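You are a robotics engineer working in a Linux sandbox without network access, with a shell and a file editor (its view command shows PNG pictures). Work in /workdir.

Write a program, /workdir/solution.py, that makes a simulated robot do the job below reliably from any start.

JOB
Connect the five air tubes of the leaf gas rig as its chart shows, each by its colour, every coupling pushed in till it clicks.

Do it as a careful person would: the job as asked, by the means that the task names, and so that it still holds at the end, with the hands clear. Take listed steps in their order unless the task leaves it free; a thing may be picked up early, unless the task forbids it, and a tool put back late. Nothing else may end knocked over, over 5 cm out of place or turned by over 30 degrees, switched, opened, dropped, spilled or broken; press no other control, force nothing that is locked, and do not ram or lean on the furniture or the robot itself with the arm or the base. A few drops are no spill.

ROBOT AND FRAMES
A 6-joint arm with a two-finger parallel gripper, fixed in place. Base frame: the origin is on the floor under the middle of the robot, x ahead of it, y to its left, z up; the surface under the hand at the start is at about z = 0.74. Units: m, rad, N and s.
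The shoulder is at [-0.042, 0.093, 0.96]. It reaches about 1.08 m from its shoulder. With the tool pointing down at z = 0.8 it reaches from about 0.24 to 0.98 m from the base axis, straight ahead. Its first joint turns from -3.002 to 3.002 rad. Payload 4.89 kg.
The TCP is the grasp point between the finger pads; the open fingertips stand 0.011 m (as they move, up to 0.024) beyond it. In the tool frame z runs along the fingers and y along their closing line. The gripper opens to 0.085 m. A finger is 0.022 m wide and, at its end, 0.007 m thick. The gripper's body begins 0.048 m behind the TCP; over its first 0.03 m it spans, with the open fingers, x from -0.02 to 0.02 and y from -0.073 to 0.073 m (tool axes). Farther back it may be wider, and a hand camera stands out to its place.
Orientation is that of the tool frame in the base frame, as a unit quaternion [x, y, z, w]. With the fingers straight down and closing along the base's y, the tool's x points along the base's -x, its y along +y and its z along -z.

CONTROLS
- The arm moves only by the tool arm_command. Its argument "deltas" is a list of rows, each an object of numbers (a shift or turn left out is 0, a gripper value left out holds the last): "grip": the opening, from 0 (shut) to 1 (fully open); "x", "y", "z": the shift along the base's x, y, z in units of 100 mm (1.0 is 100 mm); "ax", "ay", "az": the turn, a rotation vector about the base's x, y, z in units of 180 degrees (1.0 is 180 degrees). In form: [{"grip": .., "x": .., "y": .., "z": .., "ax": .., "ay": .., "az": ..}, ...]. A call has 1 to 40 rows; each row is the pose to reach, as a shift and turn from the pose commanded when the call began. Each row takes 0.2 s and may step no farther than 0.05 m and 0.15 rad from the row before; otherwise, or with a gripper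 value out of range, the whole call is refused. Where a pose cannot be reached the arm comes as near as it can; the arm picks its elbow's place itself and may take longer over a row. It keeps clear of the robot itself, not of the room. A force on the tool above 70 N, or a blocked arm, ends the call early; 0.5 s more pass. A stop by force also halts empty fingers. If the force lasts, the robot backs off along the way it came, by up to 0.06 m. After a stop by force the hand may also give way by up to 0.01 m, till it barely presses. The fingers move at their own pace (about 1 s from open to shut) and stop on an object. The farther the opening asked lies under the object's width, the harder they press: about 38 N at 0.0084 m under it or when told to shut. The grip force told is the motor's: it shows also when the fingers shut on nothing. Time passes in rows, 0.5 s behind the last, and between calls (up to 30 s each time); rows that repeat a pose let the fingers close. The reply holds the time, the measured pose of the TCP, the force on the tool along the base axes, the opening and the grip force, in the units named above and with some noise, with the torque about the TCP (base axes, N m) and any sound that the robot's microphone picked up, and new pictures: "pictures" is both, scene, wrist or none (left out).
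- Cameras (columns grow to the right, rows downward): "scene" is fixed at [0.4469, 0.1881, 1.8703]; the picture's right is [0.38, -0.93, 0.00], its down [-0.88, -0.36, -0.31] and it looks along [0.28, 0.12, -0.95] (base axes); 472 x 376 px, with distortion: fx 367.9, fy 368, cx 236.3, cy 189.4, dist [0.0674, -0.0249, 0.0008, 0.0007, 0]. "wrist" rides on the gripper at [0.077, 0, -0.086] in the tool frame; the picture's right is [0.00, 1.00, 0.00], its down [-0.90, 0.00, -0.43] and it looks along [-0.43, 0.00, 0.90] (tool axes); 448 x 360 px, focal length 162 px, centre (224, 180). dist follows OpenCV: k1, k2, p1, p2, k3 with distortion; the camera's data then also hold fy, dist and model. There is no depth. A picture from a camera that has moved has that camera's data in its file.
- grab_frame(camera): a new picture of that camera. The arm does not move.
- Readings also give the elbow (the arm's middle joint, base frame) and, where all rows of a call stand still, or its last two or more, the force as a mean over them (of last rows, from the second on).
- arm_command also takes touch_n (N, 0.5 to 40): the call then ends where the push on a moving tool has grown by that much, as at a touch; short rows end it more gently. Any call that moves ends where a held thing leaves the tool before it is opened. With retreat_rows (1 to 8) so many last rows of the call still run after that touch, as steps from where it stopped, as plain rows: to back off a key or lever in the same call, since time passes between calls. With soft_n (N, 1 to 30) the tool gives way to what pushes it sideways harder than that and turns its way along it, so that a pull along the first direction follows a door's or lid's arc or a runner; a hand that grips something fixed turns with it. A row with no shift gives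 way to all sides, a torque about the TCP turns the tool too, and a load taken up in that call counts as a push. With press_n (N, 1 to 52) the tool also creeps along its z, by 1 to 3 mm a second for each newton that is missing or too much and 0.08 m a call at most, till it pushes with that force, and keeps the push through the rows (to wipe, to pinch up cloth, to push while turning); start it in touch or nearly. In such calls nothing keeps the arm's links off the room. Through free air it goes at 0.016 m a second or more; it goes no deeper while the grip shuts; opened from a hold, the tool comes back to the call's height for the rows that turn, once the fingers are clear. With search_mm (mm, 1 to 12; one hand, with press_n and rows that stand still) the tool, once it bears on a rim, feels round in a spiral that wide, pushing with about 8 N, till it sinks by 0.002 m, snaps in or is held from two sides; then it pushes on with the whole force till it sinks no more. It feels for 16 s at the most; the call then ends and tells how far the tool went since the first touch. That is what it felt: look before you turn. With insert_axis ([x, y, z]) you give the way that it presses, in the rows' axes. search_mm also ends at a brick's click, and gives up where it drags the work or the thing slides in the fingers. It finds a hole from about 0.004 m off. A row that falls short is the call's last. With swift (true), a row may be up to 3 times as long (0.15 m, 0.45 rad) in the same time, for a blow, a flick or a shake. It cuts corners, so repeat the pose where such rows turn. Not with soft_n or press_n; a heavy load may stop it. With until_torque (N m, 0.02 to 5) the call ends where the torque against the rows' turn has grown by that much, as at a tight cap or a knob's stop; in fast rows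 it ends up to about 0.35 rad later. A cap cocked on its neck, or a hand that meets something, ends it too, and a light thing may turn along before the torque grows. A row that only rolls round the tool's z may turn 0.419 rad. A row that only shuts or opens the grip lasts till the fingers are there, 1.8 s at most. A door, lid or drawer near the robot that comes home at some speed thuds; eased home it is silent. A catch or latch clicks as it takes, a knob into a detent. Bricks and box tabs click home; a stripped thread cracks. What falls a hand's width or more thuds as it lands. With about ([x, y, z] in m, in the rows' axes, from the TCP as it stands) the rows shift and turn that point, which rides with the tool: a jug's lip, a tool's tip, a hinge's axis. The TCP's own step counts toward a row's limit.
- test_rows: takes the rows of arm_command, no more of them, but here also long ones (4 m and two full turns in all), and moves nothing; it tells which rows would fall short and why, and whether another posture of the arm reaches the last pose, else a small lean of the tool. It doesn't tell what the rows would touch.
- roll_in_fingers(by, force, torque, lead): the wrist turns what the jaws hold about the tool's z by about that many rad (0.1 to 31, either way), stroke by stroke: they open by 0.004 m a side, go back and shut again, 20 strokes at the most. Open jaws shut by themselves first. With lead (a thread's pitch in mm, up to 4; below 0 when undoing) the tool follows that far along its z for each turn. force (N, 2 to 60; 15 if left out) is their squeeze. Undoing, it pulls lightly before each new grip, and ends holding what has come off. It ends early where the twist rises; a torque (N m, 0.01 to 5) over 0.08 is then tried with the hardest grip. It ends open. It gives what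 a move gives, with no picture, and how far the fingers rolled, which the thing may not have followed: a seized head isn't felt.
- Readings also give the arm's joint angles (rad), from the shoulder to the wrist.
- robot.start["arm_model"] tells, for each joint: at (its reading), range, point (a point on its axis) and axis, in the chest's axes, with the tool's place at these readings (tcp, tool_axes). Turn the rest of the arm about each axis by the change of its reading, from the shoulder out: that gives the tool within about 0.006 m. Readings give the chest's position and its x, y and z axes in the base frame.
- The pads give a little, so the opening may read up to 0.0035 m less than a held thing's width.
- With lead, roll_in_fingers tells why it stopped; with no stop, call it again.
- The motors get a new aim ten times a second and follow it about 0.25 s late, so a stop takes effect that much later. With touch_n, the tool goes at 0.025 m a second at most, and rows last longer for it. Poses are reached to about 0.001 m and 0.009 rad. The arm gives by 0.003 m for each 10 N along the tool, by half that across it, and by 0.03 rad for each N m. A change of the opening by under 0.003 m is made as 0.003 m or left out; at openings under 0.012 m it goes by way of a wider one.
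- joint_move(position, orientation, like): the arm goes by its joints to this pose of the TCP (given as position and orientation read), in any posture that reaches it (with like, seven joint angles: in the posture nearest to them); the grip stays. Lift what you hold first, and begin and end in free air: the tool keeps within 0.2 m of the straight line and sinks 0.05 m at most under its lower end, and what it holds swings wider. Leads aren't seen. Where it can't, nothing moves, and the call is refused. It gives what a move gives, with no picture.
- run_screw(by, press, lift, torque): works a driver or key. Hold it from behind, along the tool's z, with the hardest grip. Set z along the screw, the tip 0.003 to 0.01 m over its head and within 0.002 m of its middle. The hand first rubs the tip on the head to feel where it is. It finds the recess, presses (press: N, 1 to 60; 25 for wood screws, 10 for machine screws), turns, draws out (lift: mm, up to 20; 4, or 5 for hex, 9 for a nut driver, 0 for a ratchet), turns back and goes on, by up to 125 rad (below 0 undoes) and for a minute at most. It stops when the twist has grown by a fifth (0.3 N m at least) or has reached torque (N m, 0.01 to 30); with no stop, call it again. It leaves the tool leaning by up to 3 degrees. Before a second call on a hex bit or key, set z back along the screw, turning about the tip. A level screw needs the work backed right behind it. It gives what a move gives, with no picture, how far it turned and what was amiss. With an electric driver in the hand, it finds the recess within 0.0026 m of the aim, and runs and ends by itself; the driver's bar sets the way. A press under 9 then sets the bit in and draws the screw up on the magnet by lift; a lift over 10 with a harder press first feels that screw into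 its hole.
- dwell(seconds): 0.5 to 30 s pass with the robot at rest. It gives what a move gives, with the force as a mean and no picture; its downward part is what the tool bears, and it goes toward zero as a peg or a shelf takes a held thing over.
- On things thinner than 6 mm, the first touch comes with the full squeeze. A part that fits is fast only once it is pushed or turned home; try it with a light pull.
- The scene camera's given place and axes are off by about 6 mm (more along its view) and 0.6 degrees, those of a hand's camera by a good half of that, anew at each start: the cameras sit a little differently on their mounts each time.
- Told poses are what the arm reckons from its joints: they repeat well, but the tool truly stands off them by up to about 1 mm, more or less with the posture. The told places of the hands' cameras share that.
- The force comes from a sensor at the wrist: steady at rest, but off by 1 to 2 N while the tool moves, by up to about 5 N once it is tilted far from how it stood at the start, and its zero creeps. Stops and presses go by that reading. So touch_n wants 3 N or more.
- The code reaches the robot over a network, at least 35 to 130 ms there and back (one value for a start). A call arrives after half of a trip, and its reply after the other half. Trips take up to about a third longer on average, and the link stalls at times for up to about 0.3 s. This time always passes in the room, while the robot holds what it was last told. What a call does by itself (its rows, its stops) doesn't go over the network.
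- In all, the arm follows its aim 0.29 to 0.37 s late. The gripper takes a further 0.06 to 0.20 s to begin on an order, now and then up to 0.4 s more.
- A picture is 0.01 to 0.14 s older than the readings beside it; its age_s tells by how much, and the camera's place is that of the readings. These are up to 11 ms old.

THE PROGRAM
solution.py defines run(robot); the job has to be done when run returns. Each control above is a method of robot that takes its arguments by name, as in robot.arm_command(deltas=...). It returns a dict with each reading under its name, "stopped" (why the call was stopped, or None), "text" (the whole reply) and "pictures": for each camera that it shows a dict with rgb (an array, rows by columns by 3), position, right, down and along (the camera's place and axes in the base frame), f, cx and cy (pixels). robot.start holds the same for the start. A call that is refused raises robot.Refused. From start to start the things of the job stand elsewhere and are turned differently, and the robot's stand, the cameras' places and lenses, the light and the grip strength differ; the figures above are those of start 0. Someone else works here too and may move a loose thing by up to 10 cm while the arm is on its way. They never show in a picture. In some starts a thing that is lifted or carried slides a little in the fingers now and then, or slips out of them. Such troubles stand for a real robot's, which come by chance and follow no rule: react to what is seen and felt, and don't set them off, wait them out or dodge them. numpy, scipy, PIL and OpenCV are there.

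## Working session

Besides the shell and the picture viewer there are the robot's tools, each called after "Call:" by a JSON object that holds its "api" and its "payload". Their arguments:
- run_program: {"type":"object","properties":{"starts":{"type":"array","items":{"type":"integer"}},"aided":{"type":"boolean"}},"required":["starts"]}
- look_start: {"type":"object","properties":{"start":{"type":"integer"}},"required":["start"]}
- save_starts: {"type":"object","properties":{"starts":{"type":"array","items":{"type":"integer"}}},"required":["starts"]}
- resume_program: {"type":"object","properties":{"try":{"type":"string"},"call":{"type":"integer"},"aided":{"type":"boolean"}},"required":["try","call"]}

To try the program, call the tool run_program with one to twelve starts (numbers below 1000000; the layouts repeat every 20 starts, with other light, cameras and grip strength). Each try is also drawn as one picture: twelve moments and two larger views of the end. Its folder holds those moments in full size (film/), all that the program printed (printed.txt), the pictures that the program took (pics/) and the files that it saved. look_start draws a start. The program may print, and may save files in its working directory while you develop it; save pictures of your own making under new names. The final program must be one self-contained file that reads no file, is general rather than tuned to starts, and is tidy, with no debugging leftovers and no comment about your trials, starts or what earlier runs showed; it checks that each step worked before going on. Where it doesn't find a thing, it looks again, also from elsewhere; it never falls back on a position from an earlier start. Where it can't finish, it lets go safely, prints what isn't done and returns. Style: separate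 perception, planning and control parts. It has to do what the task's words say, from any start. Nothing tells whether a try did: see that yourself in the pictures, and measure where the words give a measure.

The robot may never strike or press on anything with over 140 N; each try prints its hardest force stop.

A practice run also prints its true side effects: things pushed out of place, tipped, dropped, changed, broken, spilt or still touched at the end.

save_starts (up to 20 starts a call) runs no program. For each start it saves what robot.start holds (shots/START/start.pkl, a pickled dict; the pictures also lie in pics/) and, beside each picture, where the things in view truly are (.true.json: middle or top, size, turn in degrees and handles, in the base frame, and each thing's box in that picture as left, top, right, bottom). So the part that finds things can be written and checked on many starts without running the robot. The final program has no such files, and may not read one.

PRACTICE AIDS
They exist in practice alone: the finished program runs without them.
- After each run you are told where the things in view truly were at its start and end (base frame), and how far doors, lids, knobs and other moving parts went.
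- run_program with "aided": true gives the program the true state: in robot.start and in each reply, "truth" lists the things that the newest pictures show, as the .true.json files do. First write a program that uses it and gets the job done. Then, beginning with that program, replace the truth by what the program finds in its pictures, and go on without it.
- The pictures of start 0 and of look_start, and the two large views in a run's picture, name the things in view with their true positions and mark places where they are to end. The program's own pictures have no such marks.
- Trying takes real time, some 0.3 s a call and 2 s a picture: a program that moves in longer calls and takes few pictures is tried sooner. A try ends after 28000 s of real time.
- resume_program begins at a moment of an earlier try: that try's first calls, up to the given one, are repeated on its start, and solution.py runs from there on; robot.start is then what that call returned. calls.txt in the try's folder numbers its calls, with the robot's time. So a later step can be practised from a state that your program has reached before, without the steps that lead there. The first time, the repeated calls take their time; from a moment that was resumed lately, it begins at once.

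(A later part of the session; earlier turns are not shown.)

View /workdir/v/wr.png

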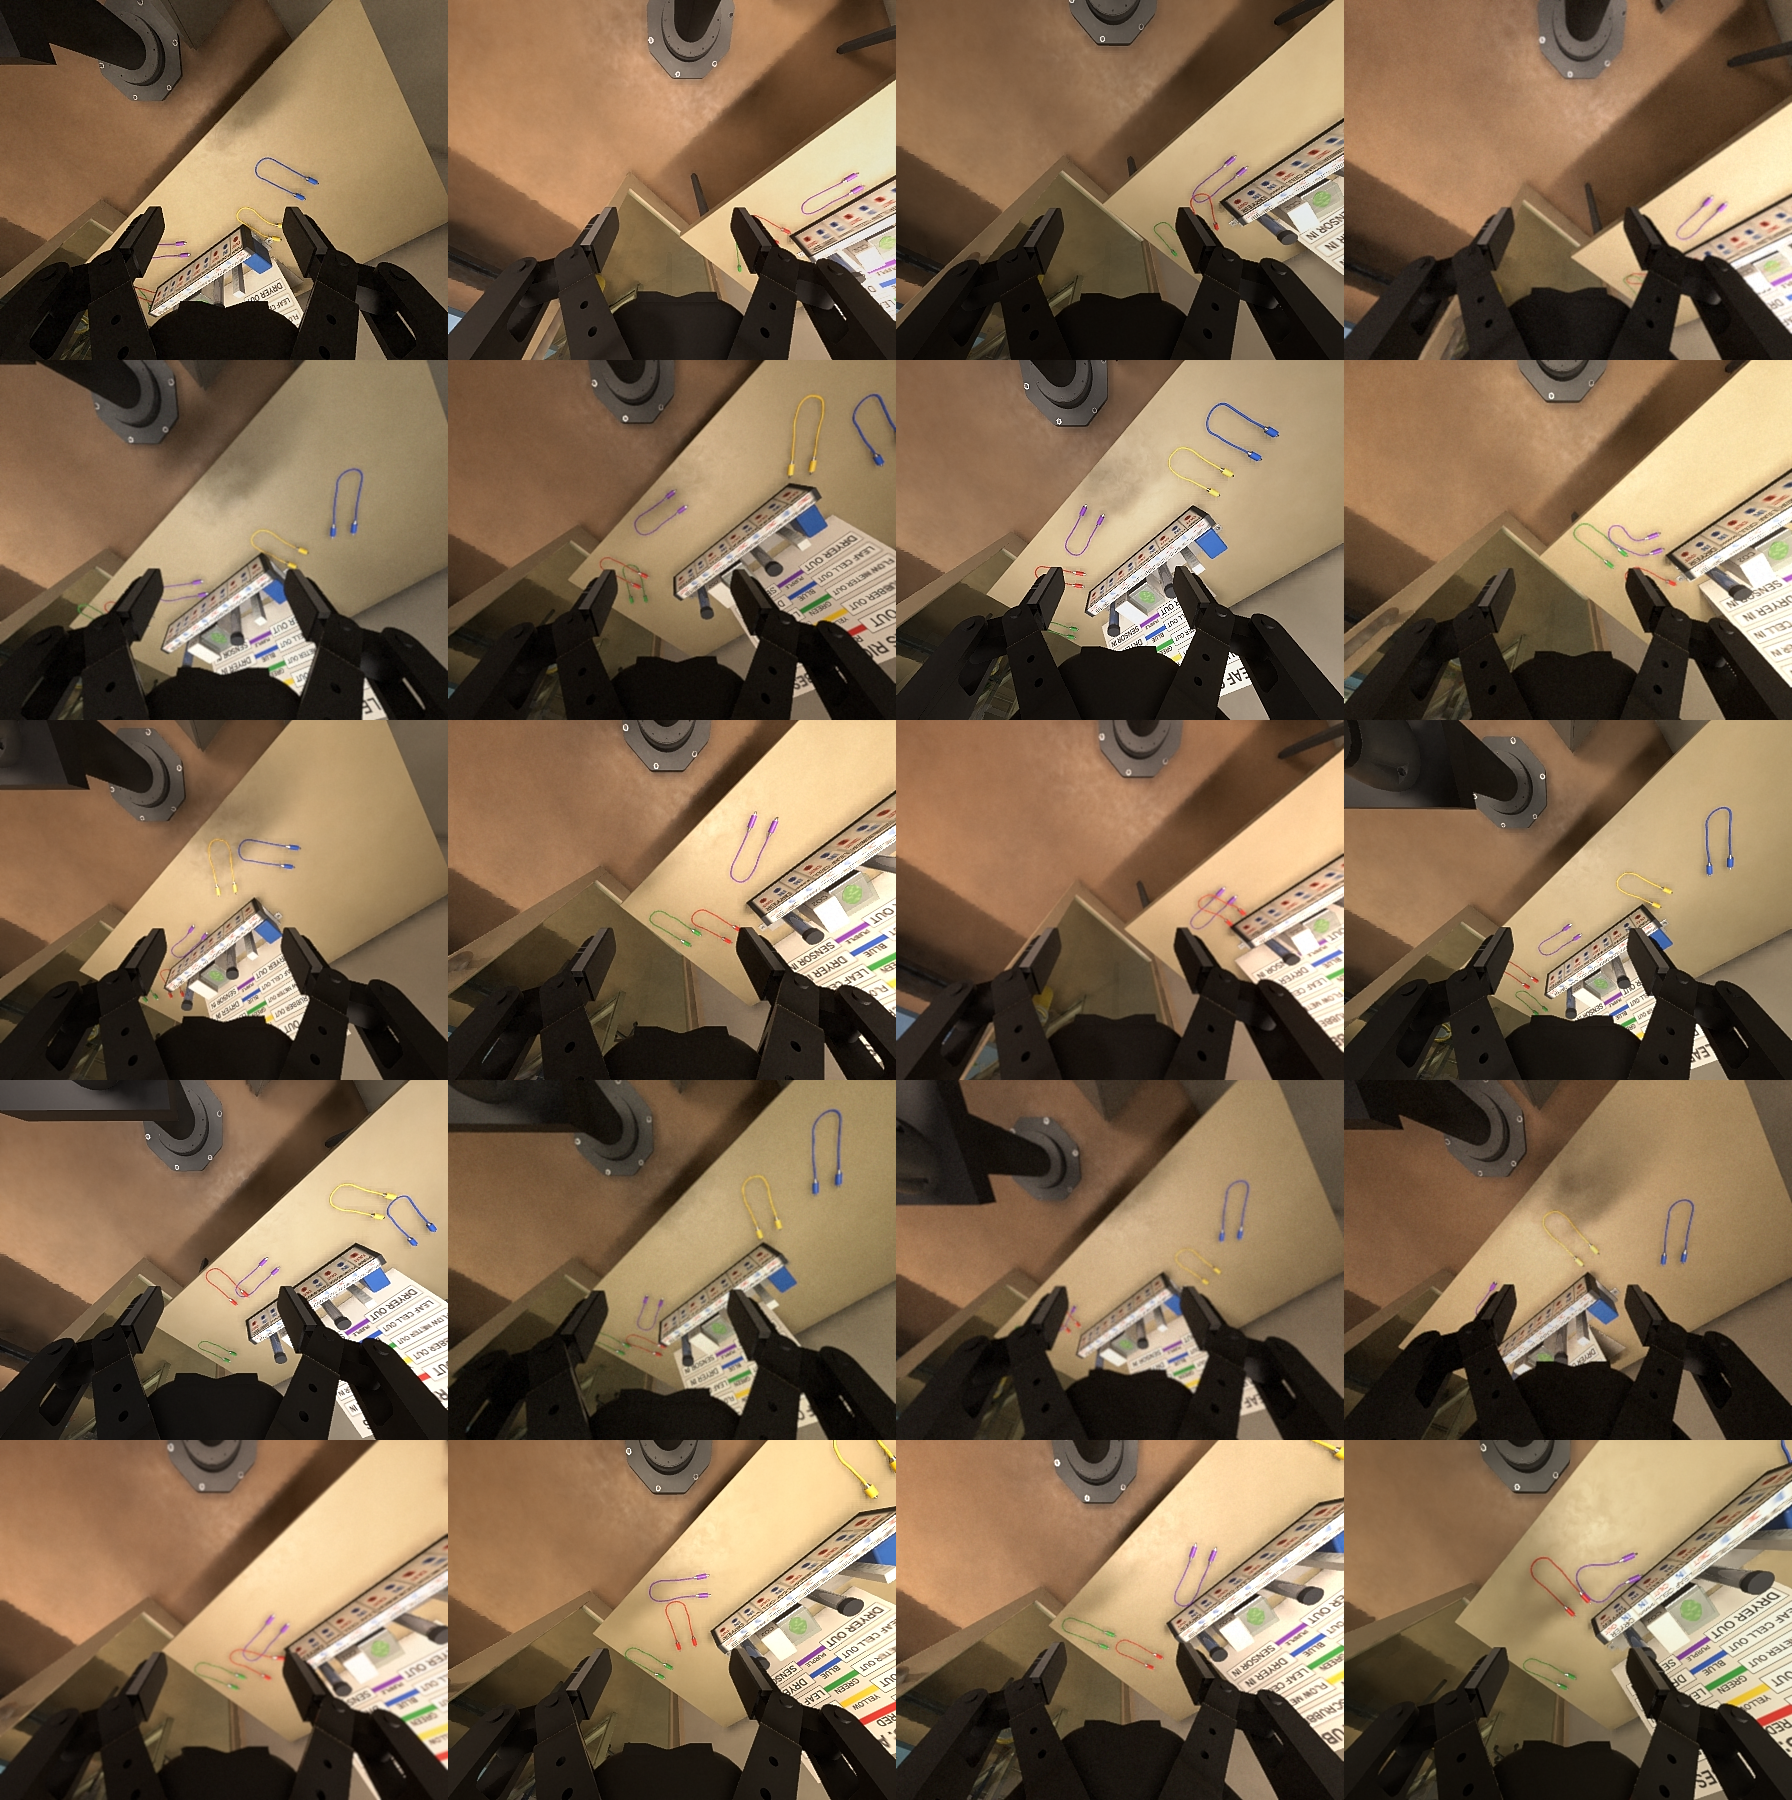

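```bash
mkdir -p /workdir/dev; cd /workdir; cat > dev/base0.py <<'E'
import numpy as np, cv2, pickle, time
from scipy.spatial.transform import Rotation as Rot

def toolR(yaw, tilt=0.0):
    """fingers down, leaning forward by tilt toward heading yaw; camera on the rear side"""
    return Rot.from_euler('z', yaw).as_matrix() @ Rot.from_euler('y', -tilt).as_matrix() @ np.diag([-1., 1, -1])

class Arm:
    def __init__(s, robot):
        s.r = robot; s.take(robot.start); s.cp, s.cR = s.p.copy(), s.R.copy(); s.log=[]
    def take(s, rep):
        s.rep = rep; s.p = np.array(rep['position']); s.R = Rot.from_quat(rep['orientation']).as_matrix()
    def rows(s, p, R, grip=None, step=0.045, astep=0.14, hold=0):
        d = np.asarray(p) - s.cp; rv = Rot.from_matrix(R @ s.cR.T).as_rotvec()
        n = max(1, int(np.ceil(max(np.linalg.norm(d)/step, np.linalg.norm(rv)/astep))))
        out=[]
        for i in list(range(1, n+1))+[n]*hold:
            f=i/n; r=dict(zip(('x','y','z','ax','ay','az'), map(float, list(d*f*10)+list(rv*f/np.pi))))
            if grip is not None: r['grip']=grip
            out.append(r)
        return out
    def go(s, p, R=None, grip=None, step=0.045, astep=0.14, hold=0, **kw):
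        R = s.cR if R is None else R
        rep = s.r.arm_command(deltas=s.rows(p,R,grip,step,astep,hold), **kw)
        s.take(rep); s.cp, s.cR = np.array(p,float), R
        if rep['stopped']: s.cp, s.cR = s.p.copy(), s.R.copy()
        print('go', np.round(p,4), 'err', np.round((s.p-p)*1000,1), np.round(Rot.from_matrix(s.R@R.T).as_rotvec(),4), 'F', rep['force'], 'w', rep['grip_width'], rep['gripper_force'], 't', rep['t'], rep['stopped'])
        if rep.get('pictures'): s.log.append(rep)
        return rep
    def save(s): pickle.dump(s.log, open('log.pkl','wb'))
E
cat dev/base0.py > solution.py; cat >> solution.py <<'E'

def run(robot):
    a=Arm(robot)
    yaw=np.radians(45); f=np.array([np.cos(yaw),np.sin(yaw),0]); l=np.array([-f[1],f[0],0]); z=np.array([0,0,1.])
    c=np.array([0.72,0.40,0.74])
    a.go(c-0.15*f+0.3*z, toolR(yaw,0.0), hold=2, pictures='both')
    print(a.rep['text']); print(a.rep.keys()); print(a.rep.get('truth'))
    a.go(c-0.12*f+0.12*z, toolR(yaw,0.5), hold=2, pictures='wrist')
    a.go(c-0.09*f+0.05*z+0.1*l, toolR(yaw,0.6), hold=2, pictures='both')
    a.go(c-0.09*f+0.05*z-0.1*l, toolR(yaw,0.6), hold=2, pictures='wrist')
    a.go(c-0.15*f+0.12*z, toolR(yaw,0.0), hold=2)
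    p=np.array([0.641,0.327,0.746])
    y2=np.radians(99)
    a.go(p+0.10*z, toolR(y2,0.0), hold=2, pictures='wrist')
    a.go(p+0.05*z, toolR(y2,0.0), hold=2, pictures='wrist')
    a.go(p+0.05*z, toolR(y2-1.57,0.0), hold=2, pictures='wrist')
    a.go(p+0.05*z, toolR(y2-1.57,0.0), grip=0, hold=2, pictures='both')
    a.save()
E
```

```text
(no output)
```

Call:
{"api": "run_program", "payload": {"starts": [0], "aided": true}}

```text
start 0: the program ran to its end; ended at 21 s after 9 calls; force stops 0; side effects: none; picture: runs/002_start0/film.png
truly, at the start (base frame, m): red tube middle [0.909, 0.122, 0.745]; red coupling middle [0.976, 0.193, 0.747], turned -25.0 degrees; yellow tube middle [0.553, 0.558, 0.743]; yellow coupling middle [0.567, 0.643, 0.746], turned -13.0 degrees; yellow coupling middle [0.619, 0.631, 0.746], turned -14.0 degrees; green tube middle [0.932, 0.115, 0.744]; green coupling middle [1.016, 0.16, 0.746], turned -82.0 degrees; green coupling middle [1.028, 0.1, 0.746], turned -81.0 degrees; blue tube middle [0.398, 0.605, 0.743]; blue coupling middle [0.414, 0.698, 0.746], turned -26.0 degrees; blue coupling middle [0.463, 0.675, 0.746], turned -26.0 degrees; purple tube middle [0.681, 0.241, 0.743]; purple coupling middle [0.641, 0.327, 0.746], turned 9.0 degrees; purple coupling middle [0.694, 0.335, 0.746], turned 9.0 degrees
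truly, at the end (base frame, m): red tube middle [0.909, 0.122, 0.745]; red coupling middle [0.976, 0.193, 0.747], turned -25.0 degrees; yellow tube middle [0.553, 0.558, 0.743]; yellow coupling middle [0.567, 0.643, 0.746], turned -13.0 degrees; yellow coupling middle [0.619, 0.631, 0.746], turned -14.0 degrees; green tube middle [0.932, 0.115, 0.744]; green coupling middle [1.016, 0.16, 0.746], turned -82.0 degrees; green coupling middle [1.028, 0.1, 0.746], turned -81.0 degrees; blue tube middle [0.398, 0.605, 0.743]; blue coupling middle [0.414, 0.698, 0.746], turned -26.0 degrees; blue coupling middle [0.463, 0.675, 0.746], turned -26.0 degrees; purple tube middle [0.681, 0.241, 0.743]; purple coupling middle [0.641, 0.327, 0.746], turned 9.0 degrees; tube chart middle [0.921, 0.555, 0.873], turned -45.0 degrees
t_top_z': [0.74, 0.753]}, {'name': 'yellow coupling', 'centre': [0.619, 0.631, 0.746], 'size': [0.013, 0.013, 0.044], 'yaw': -14.0, 'tilt': 90, 'foot_top_z': [0.74, 0.753]}, {'name': 'green tube', 'centre': [0.932, 0.115, 0.744], 'corners': [[0.881, 0.086, 0.745], [1.009, 0.097, 0.746], [0.996, 0.158, 0.746], [0.878, 0.127, 0.742]], 'top_z': 0.747}, {'name': 'green coupling', 'centre': [1.016, 0.16, 0.746], 'size': [0.013, 0.013, 0.044], 'yaw': -82.0, 'tilt': 90, 'foot_top_z': [0.739, 0.754]}, {'name': 'green coupling', 'centre': [1.028, 0.1, 0.746], 'size': [0.013, 0.013, 0.044], 'yaw': -81.0, 'tilt': 90, 'foot_top_z': [0.739, 0.754]}, {'name': 'blue tube', 'centre': [0.398, 0.605, 0.743], 'corners': [[0.356, 0.568, 0.742], [0.391, 0.549, 0.742], [0.454, 0.657, 0.746], [0.406, 0.681, 0.746]], 'top_z': 0.747}, {'name': 'blue coupling', 'centre': [0.414, 0.698, 0.746], 'size': [0.013, 0.013, 0.044], 'yaw': -26.0, 'tilt': 90, 'foot_top_z': [0.74, 0.753]}, {'name':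 'blue coupling', 'centre': [0.463, 0.675, 0.746], 'size': [0.013, 0.013, 0.044], 'yaw': -26.0, 'tilt': 90, 'foot_top_z': [0.74, 0.753]}, {'name': 'purple tube', 'centre': [0.681, 0.241, 0.743], 'corners': [[0.664, 0.191, 0.742], [0.706, 0.191, 0.742], [0.697, 0.316, 0.746], [0.644, 0.308, 0.746]], 'top_z': 0.747}, {'name': 'purple coupling', 'centre': [0.641, 0.327, 0.746], 'size': [0.013, 0.013, 0.044], 'yaw': 9.0, 'tilt': 90, 'foot_top_z': [0.74, 0.753]}, {'name': 'purple coupling', 'centre': [0.694, 0.335, 0.746], 'size': [0.013, 0.013, 0.044], 'yaw': 9.0, 'tilt': 90, 'foot_top_z': [0.74, 0.753]}]
go [0.6351 0.3151 0.86  ] err [-0.1  0.4 -0.1] [ 0.0024 -0.0005  0.0036] F [-0.4, 0.0, 1.1] w 0.0852 0.1 t 4.8 None
go [0.5856 0.4071 0.79  ] err [ 0.3  0.4 -0.2] [-0.002   0.0036  0.0008] F [-0.7, -0.1, 1.1] w 0.0852 0.1 t 6.5 None
go [0.7271 0.2656 0.79  ] err [0.2 0.3 0.1] [-0.0002  0.0044  0.0014] F [-1.2, 1.0, 0.4] w 0.0852 0.0 t 8.6 None
go [0.6139 0.2939 0.86  ] err [-0.2  0.4  0.3] [ 0.0008 -0.0018 -0.0014] F [0.3, 0.3, 0.0] w 0.0852 0.0 t 10.7 None
go [0.641 0.327 0.846] err [-0.3  0.6 -0.6] [-0.0043  0.0011  0.0015] F [0.0, 0.2, 0.6] w 0.0852 0.0 t 13.2 None
go [0.641 0.327 0.796] err [-0.3  0.7 -0.2] [-0.0059  0.0024  0.0015] F [-0.1, 0.1, 0.5] w 0.0852 0.1 t 14.7 None
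go [0.641 0.327 0.796] err [-0.2  0.4 -0.2] [ 0.004   0.0003 -0.0017] F [-0.1, 0.0, 0.0] w 0.0852 0.0 t 18.2 None
go [0.641 0.327 0.796] err [-0.2  0.4 -0.2] [ 0.004   0.0003 -0.0017] F [-0.1, 0.1, 0.1] w 0.0 28.8 t 20.6 None
```

```bash
cd /workdir; ls -R runs/002_start0 | head -60; cat runs/002_start0/calls.txt | cut -c1-300; head -c 1500 runs/002_start0/printed.txt; cat > dev/mont.py <<'E'
import sys,cv2,numpy as np
def mont(files,out,cols=3,sc=1.5):
    ims=[]
    for f in files:
        im=cv2.imread(f) if isinstance(f,str) else f
        im=cv2.resize(im,None,fx=sc,fy=sc,interpolation=cv2.INTER_CUBIC)
        if isinstance(f,str): cv2.putText(im,f.split('/')[-1][:-4],(4,14),0,0.5,(255,255,255),1)
        ims.append(im)
    H=max(i.shape[0] for i in ims);W=max(i.shape[1] for i in ims)
    ims=[cv2.copyMakeBorder(i,0,H-i.shape[0],0,W-i.shape[1],0) for i in ims]
    while len(ims)%cols: ims.append(np.zeros_like(ims[0]))
    cv2.imwrite(out,np.vstack([np.hstack(ims[i:i+cols]) for i in range(0,len(ims),cols)]))
if __name__=='__main__':
    mont(sys.argv[4:],sys.argv[1],int(sys.argv[2]),float(sys.argv[3]))
E
python3 dev/mont.py v/a.png 2 2 $(ls runs/002_start0/pics/*wrist.png | sed -n 2,5p); python3 dev/mont.py v/b.png 2 2 $(ls runs/002_start0/pics/*wrist.png | sed -n 6,9p)
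```

```text
runs/002_start0:
calls.txt
film
film.png
log.pkl
pics
printed.txt
solution.py

runs/002_start0/film:
00_0s.png
01_0s.png
02_3s.png
03_3s.png
04_6s.png
05_6s.png
06_13s.png
07_13s.png
08_21s.png
09_21s.png
10_21s.png
11_21s.png

runs/002_start0/pics:
000_scene.json
000_scene.png
000_wrist.json
000_wrist.png
001_scene.json
001_scene.png
001_wrist.json
001_wrist.png
002_wrist.json
002_wrist.png
003_scene.json
003_scene.png
003_wrist.json
003_wrist.png
004_wrist.json
004_wrist.png
006_wrist.json
006_wrist.png
008_wrist.json
008_wrist.png
009_wrist.json
009_wrist.png
010_scene.json
010_scene.png
010_wrist.json
010_wrist.png
1 2.7 s arm_command
2 4.8 s arm_command
3 6.5 s arm_command
4 8.6 s arm_command
5 10.7 s arm_command
6 13.2 s arm_command
7 14.7 s arm_command
8 18.2 s arm_command
9 20.6 s arm_command
go [0.6139 0.2939 1.04  ] err [ 0.1  0.1 -0.4] [-0.0008  0.0018  0.0031] F [-0.4, 0.1, 0.2] w 0.0852 0.1 t 2.7 None
t: 2.7
position: [0.614, 0.294, 1.0396]
orientation: [-0.384, 0.923, 0.0, -0.001]
force: [-0.4, 0.1, 0.2]
mean force: [0.27, 0.07, 0.36]
moment: [-0.03, -0.04, 0.01]
grip_width: 0.0852
gripper_force: 0.1
joint angles: [0.272, 0.311, 0.0, 1.473, 1.782, 1.569, -0.517]
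elbow: [0.1829, 0.0419, 1.3649]
joints allow a turn about the tool's z of: [3.491, -2.443]
chest position: [0.0, 0.0001, 0.9599]
chest axes: [[1.0, -0.0001, 0.0], [0.0001, 1.0, 0.0], [0.0, 0.0, 1.0]]
dict_keys(['stopped', 'text', 't', 'position', 'orientation', 'force', 'mean force', 'moment', 'grip_width', 'gripper_force', 'joint angles', 'elbow', "joints allow a turn about the tool's z of", 'chest position', 'chest axes', 'truth', 'pictures'])
[{'name': 'red tube', 'centre': [0.909, 0.122, 0.745], 'corners': [[0.867, 0.088, 0.747], [0.907, 0.068, 0.743], [0.968, 0.175, 0.747], [0.908, 0.199, 0.746]], 'top_z': 0.748}, {'name': 'red coupling', 'centre': [0.976, 0.193, 0.747], 'size': [0.013, 0.013, 0.044], 'yaw': -25.0, 'tilt': 88, 'foot_top_z': [0.739, 0.755]}, {'name': 'yellow tube', 'centre': [0.553, 0.558, 0.743], 'corners': [[0.503, 0.529, 0.742], [0.533, 0.506, 0.742], [0.614, 0.612, 0.746], [0.562, 0.624, 0.746]], 'top_z': 0.747}, {'name': 'yellow coupling', 'centre': [0.567, 0.643, 0.746], 'size': [0.013, 0.013, 0.044], 'yaw': -13.0, 'tilt': 90, 'foot_top_z': [0.74, 0.753]}, {'name': 'yellow 
```

View /workdir/v/a.png

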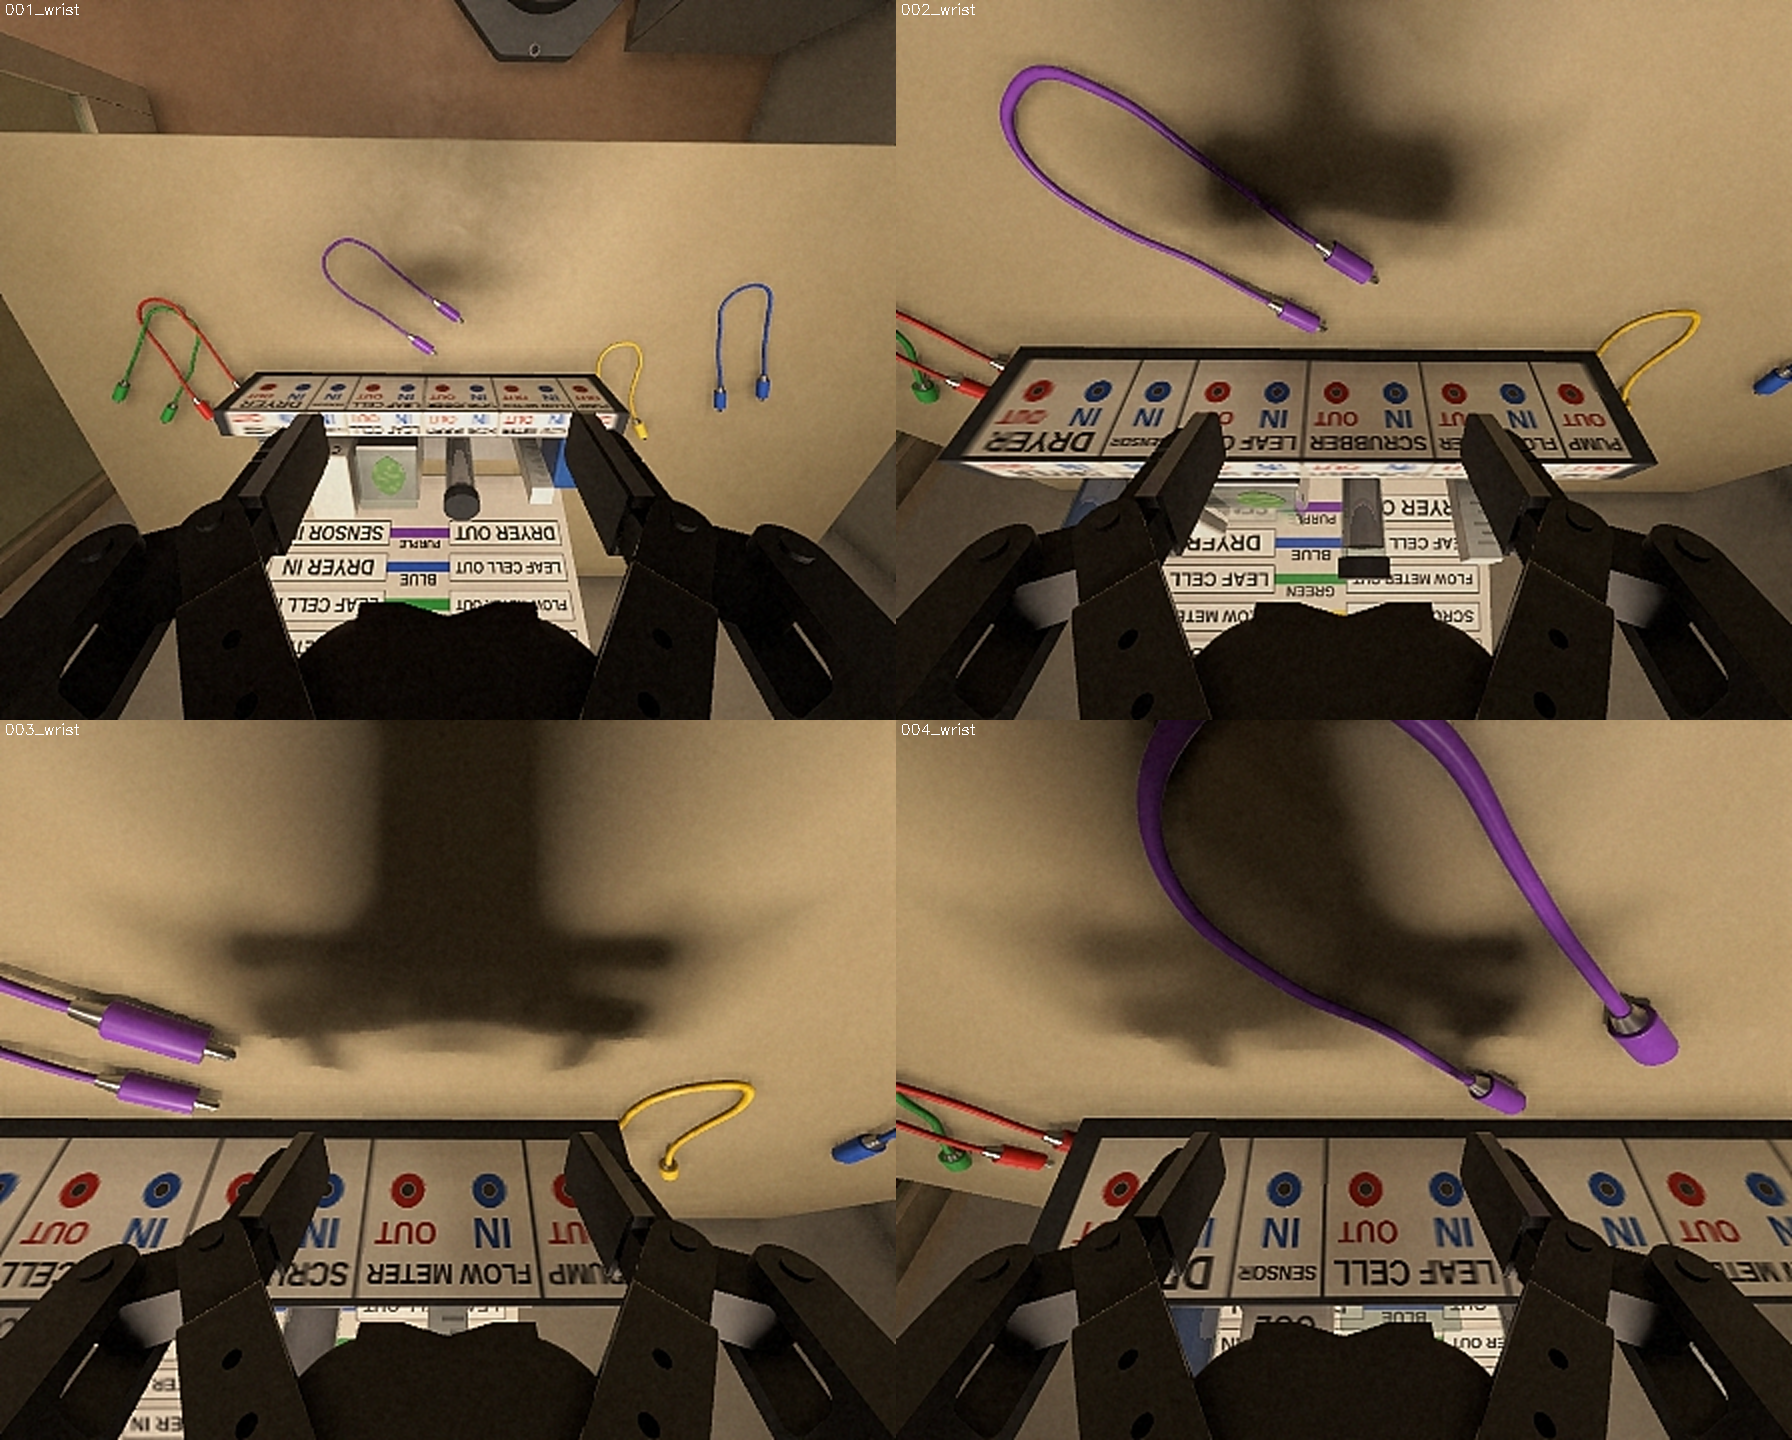

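View /workdir/v/b.png

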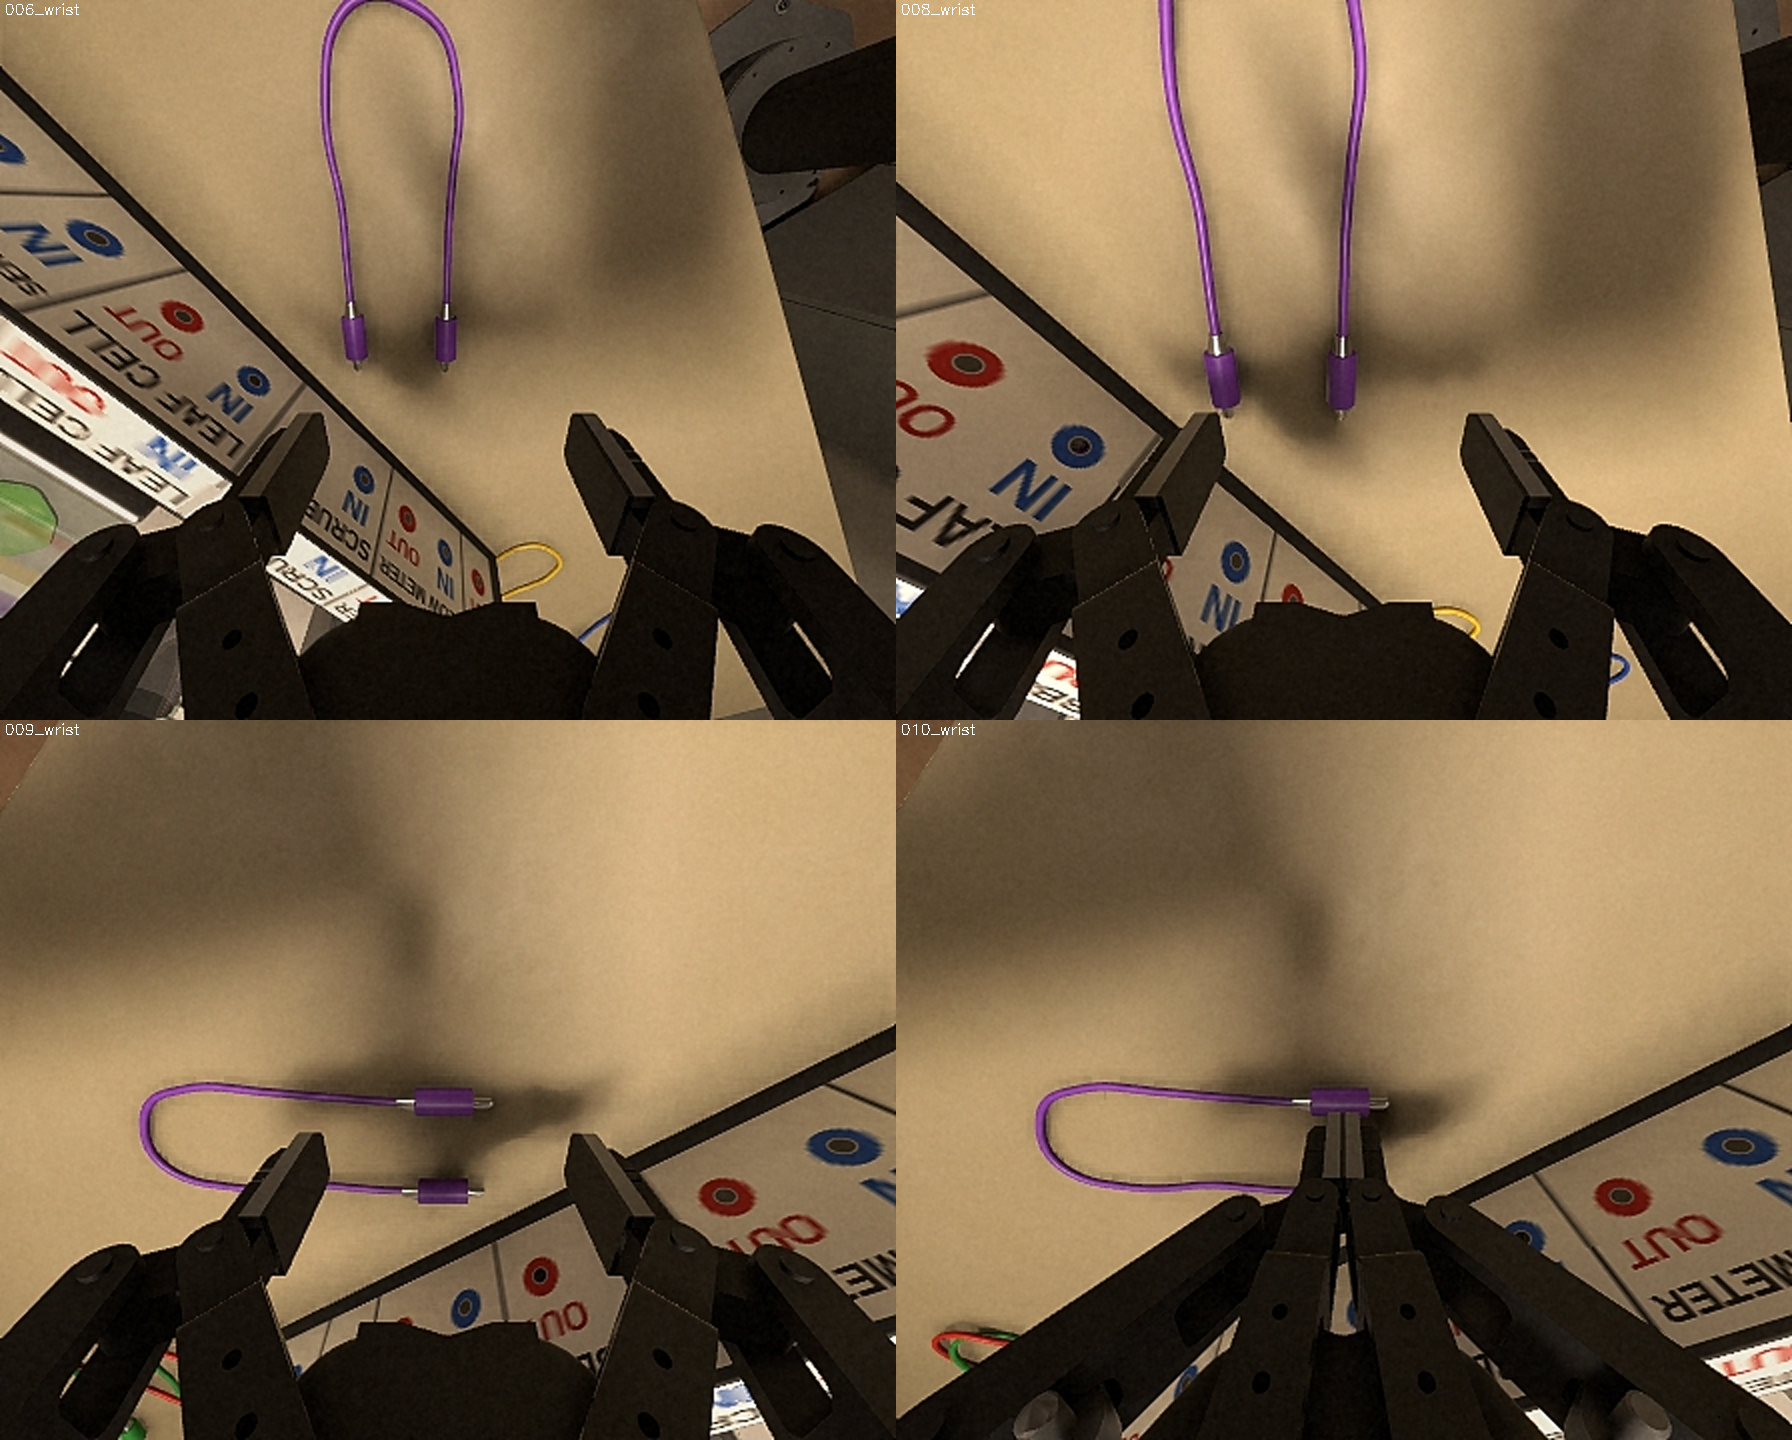

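```bash
cd /workdir; cat > dev/m1.py <<'E'
import pickle,numpy as np,cv2
from scipy.spatial.transform import Rotation as Rot
from scipy.optimize import least_squares
L=pickle.load(open('runs/002_start0/log.pkl','rb'))
# rough clicks (2x montage px): view idx -> {port:(x,y)}
clicks={0:{9:(267,387),8:(303,387),7:(338,387),6:(372,387),5:(408,387),4:(442,387),3:(476,387),2:(512,387),1:(546,387),0:(580,387)},
1:{9:(1039-896,390),8:(1098-896,390),7:(1158-896,390),6:(1217-896,390),5:(1277-896,390),4:(1335-896,391),3:(1395-896,391),2:(1453-896,392),1:(1512-896,392),0:(1570-896,392)},
2:{6:(79,470),5:(161,470),2:(407,470),1:(488,470)},
3:{9:(1120-896,470),7:(1284-896,470),6:(1365-896,470),5:(1446-896,470),3:(1606-896,470),2:(1686-896,470)},
4:{7:(97,238),6:(182,317),5:(253,382),3:(364,480),2:(407,519),1:(445,553),0:(478,582)},
5:{6:(965-896,364),5:(1077-896,446),3:(1235-896,562)},
6:{3:(465,587),4:(540,555),2:(0,0)},
}
clicks[6]={7:(465,587),6:(540,555),4:(726,476),3:(845,425)}
obs=[]
for i,c in clicks.items():
    P=L[i]['pictures']['wrist']; im=P['rgb'].astype(float)
    lg=np.log(im+8); 
    for k,(x,y) in c.items():
        x=x/2-.25;y=y/2-.25
        ch=(lg[...,0]-lg[...,1]) if k in(0,2,4,6,9) else lg[...,2]-lg[...,0]
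        m=(ch>0.7 if k in(0,2,4,6,9) else ch>0.1).astype(np.uint8)
        m=cv2.morphologyEx(m,cv2.MORPH_CLOSE,np.ones((2,2))) if 0 else m
        n,lab,st,cen=cv2.connectedComponentsWithStats(m)
        j=np.argmin([np.hypot(cen[j][0]-x,cen[j][1]-y) if st[j,4]>5 else 1e9 for j in range(1,n)])+1
        h=cv2.convexHull(np.argwhere(lab==j)[:,::-1].astype(np.int32)); M=cv2.moments(h)
        u=np.array([M['m10'],M['m01']])/M['m00']
        if np.hypot(u[0]-x,u[1]-y)<2: obs.append((i,k,u,st[j,2]))
        else: print('skip',i,k)
def proj(P,X,dp,dr,df=0):
    R=np.array([P['right'],P['down'],P['along']]).T
    p=P['position']+R@dp; R=R@Rot.from_rotvec(dr).as_matrix()
    c=(X-p)@R; return c[:2]/c[2]*(P['f']+df)+[P['cx']-.5,P['cy']-.5], c[2]
def res(x):
    o=np.array([x[0],x[1],x[2]]); l=np.array([np.sin(x[3]),-np.cos(x[3]),0])
    return np.concatenate([proj(L[i]['pictures']['wrist'],o+l*k*x[4],x[5:8],x[8:11])[0]-u for i,k,u,w in obs])
r=least_squares(res,[.6,.55,.78,.78,.045,0,0,0,0,0,0]);print(r.x.round(5),np.degrees(r.x[3]),r.fun.std())
print(np.sqrt(np.diag(np.linalg.inv(r.jac.T@r.jac)))*r.fun.std())
x=r.x
for (i,k,u,w),e in zip(obs,r.fun.reshape(-1,2)):
    l=np.array([np.sin(x[3]),-np.cos(x[3]),0]); d=proj(L[i]['pictures']['wrist'],x[:3]+l*k*x[4],x[5:8],x[8:11])[1]
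    print(i,k,e.round(2),round(w*d/162,4))
# rectified panel
P=L[1]['pictures']['wrist']
def rect(P,O,A,B,w,h,s):
    R=np.array([P['right'],P['down'],P['along']]).T
    p=P['position']+R@x[5:8]; R=R@Rot.from_rotvec(x[8:11]).as_matrix()
    gx,gy=np.meshgrid(np.arange(w)*s,np.arange(h)*s)
    c=(O+gx[...,None]*A+gy[...,None]*B-p)@R
    uv=(c[...,:2]/c[...,2:]*P['f']+[P['cx']-.5,P['cy']-.5]).astype(np.float32)
    return cv2.remap(P['rgb'],uv[...,0],uv[...,1],cv2.INTER_CUBIC)[...,::-1]
z=np.array([0,0,1.])
ims=[rect(L[i]['pictures']['wrist'],x[:3]-.06*l+.07*z,l,-z,1600,400,1/3000) for i in (1,2,3,5)]
cv2.imwrite('v/a.png',np.vstack(ims))
for r in L:
    P=r['pictures']['wrist'];R=Rot.from_quat(r['orientation']).as_matrix()
    print((R.T@(P['position']-np.array(r['position']))).round(4),(R.T@P['along']).round(4),(R.T@P['right']).round(4))
E
python3 dev/m1.py
```

```text
skip 0 8
skip 0 7
skip 0 5
skip 0 3
skip 0 1
[ 0.57671  0.53189  0.84206  0.77777  0.04049 -0.02238  0.07338 -0.02076
  0.06931  0.15909 -0.01502] 44.56277450406354 13.681385325218551
[0.01369682 0.01107094 0.01306245 0.0668363  0.00168973 0.00912297
 0.00979031 0.01129549 0.0398222  0.04377525 0.04818932]
0 9 [-8.11 -3.35] 0.0126
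0 6 [-1.07 -2.69] 0.0155
0 4 [ 0.42 -2.41] 0.0138
0 2 [-0.76 -1.88] 0.0143
0 0 [-3.51 -1.35] 0.0148
1 9 [6.04 0.61] 0.0162
1 8 [11.63  0.72] 0.0155
1 7 [15.03  1.02] 0.016
1 6 [16.57  1.3 ] 0.0165
1 5 [16.67  1.42] 0.0155
1 4 [14.91  1.38] 0.0175
1 3 [11.88  1.42] 0.0165
1 2 [7.31 1.54] 0.0185
1 1 [1.74 1.48] 0.0189
1 0 [-4.88  1.82] 0.0211
2 6 [16.23  3.64] 0.0173
2 5 [24.27  1.99] 0.0171
2 2 [26.42 -2.02] 0.0172
2 1 [21.25 -3.11] 0.0168
3 9 [34.3   0.28] 0.0187
3 7 [34.01 -1.93] 0.0171
3 6 [29.12 -2.97] 0.0178
3 5 [21.97 -4.13] 0.0196
3 3 [ 1.5  -5.94] 0.021
3 2 [-11.19  -6.58] 0.023
4 7 [-12.93 -18.04] 0.0184
4 6 [-6.81 -7.3 ] 0.0156
4 5 [-3.5  -0.52] 0.0131
4 3 [-1.82  6.71] 0.0106
4 2 [-2.22  8.63] 0.0093
4 1 [-2.9   9.56] 0.0075
4 0 [-3.7  10.61] 0.0081
5 6 [-16.34 -10.88] 0.0183
5 5 [-3.88  2.38] 0.0147
5 3 [ 3.84 13.36] 0.0101
6 7 [-33.1   13.86] 0.0119
6 6 [-29.89   7.42] 0.0142
6 4 [-35.55  -1.12] 0.0214
6 3 [-46.98  -2.23] 0.0278
[ 0.0767  0.0002 -0.0858] [-0.4305  0.0013  0.9026] [ 3.0e-04  1.0e+00 -1.3e-03]
[ 0.0767  0.0006 -0.0856] [-4.303e-01 -8.000e-04  9.027e-01] [0.0015 1.     0.0016]
[ 0.0768  0.0002 -0.0856] [-0.4311  0.0013  0.9023] [ 7.0000e-04  1.0001e+00 -1.1000e-03]
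[ 0.0769  0.0004 -0.0857] [-4.302e-01  2.000e-04  9.028e-01] [1.4e-03 1.0e+00 5.0e-04]
[ 0.0762 -0.0001 -0.0861] [-0.429   0.0012  0.9032] [ 0.001  1.    -0.001]
[ 0.0764  0.0001 -0.0855] [-4.305e-01 -1.000e-04  9.026e-01] [3.0000e-04 1.0001e+00 2.0000e-04]
[ 0.0768  0.0005 -0.0856] [-0.4299 -0.0014  0.9029] [-1.0e-04  1.0e+00  1.6e-03]
[ 0.0768  0.0005 -0.0856] [-0.4299 -0.0013  0.9029] [1.0e-04 1.0e+00 1.6e-03]
```

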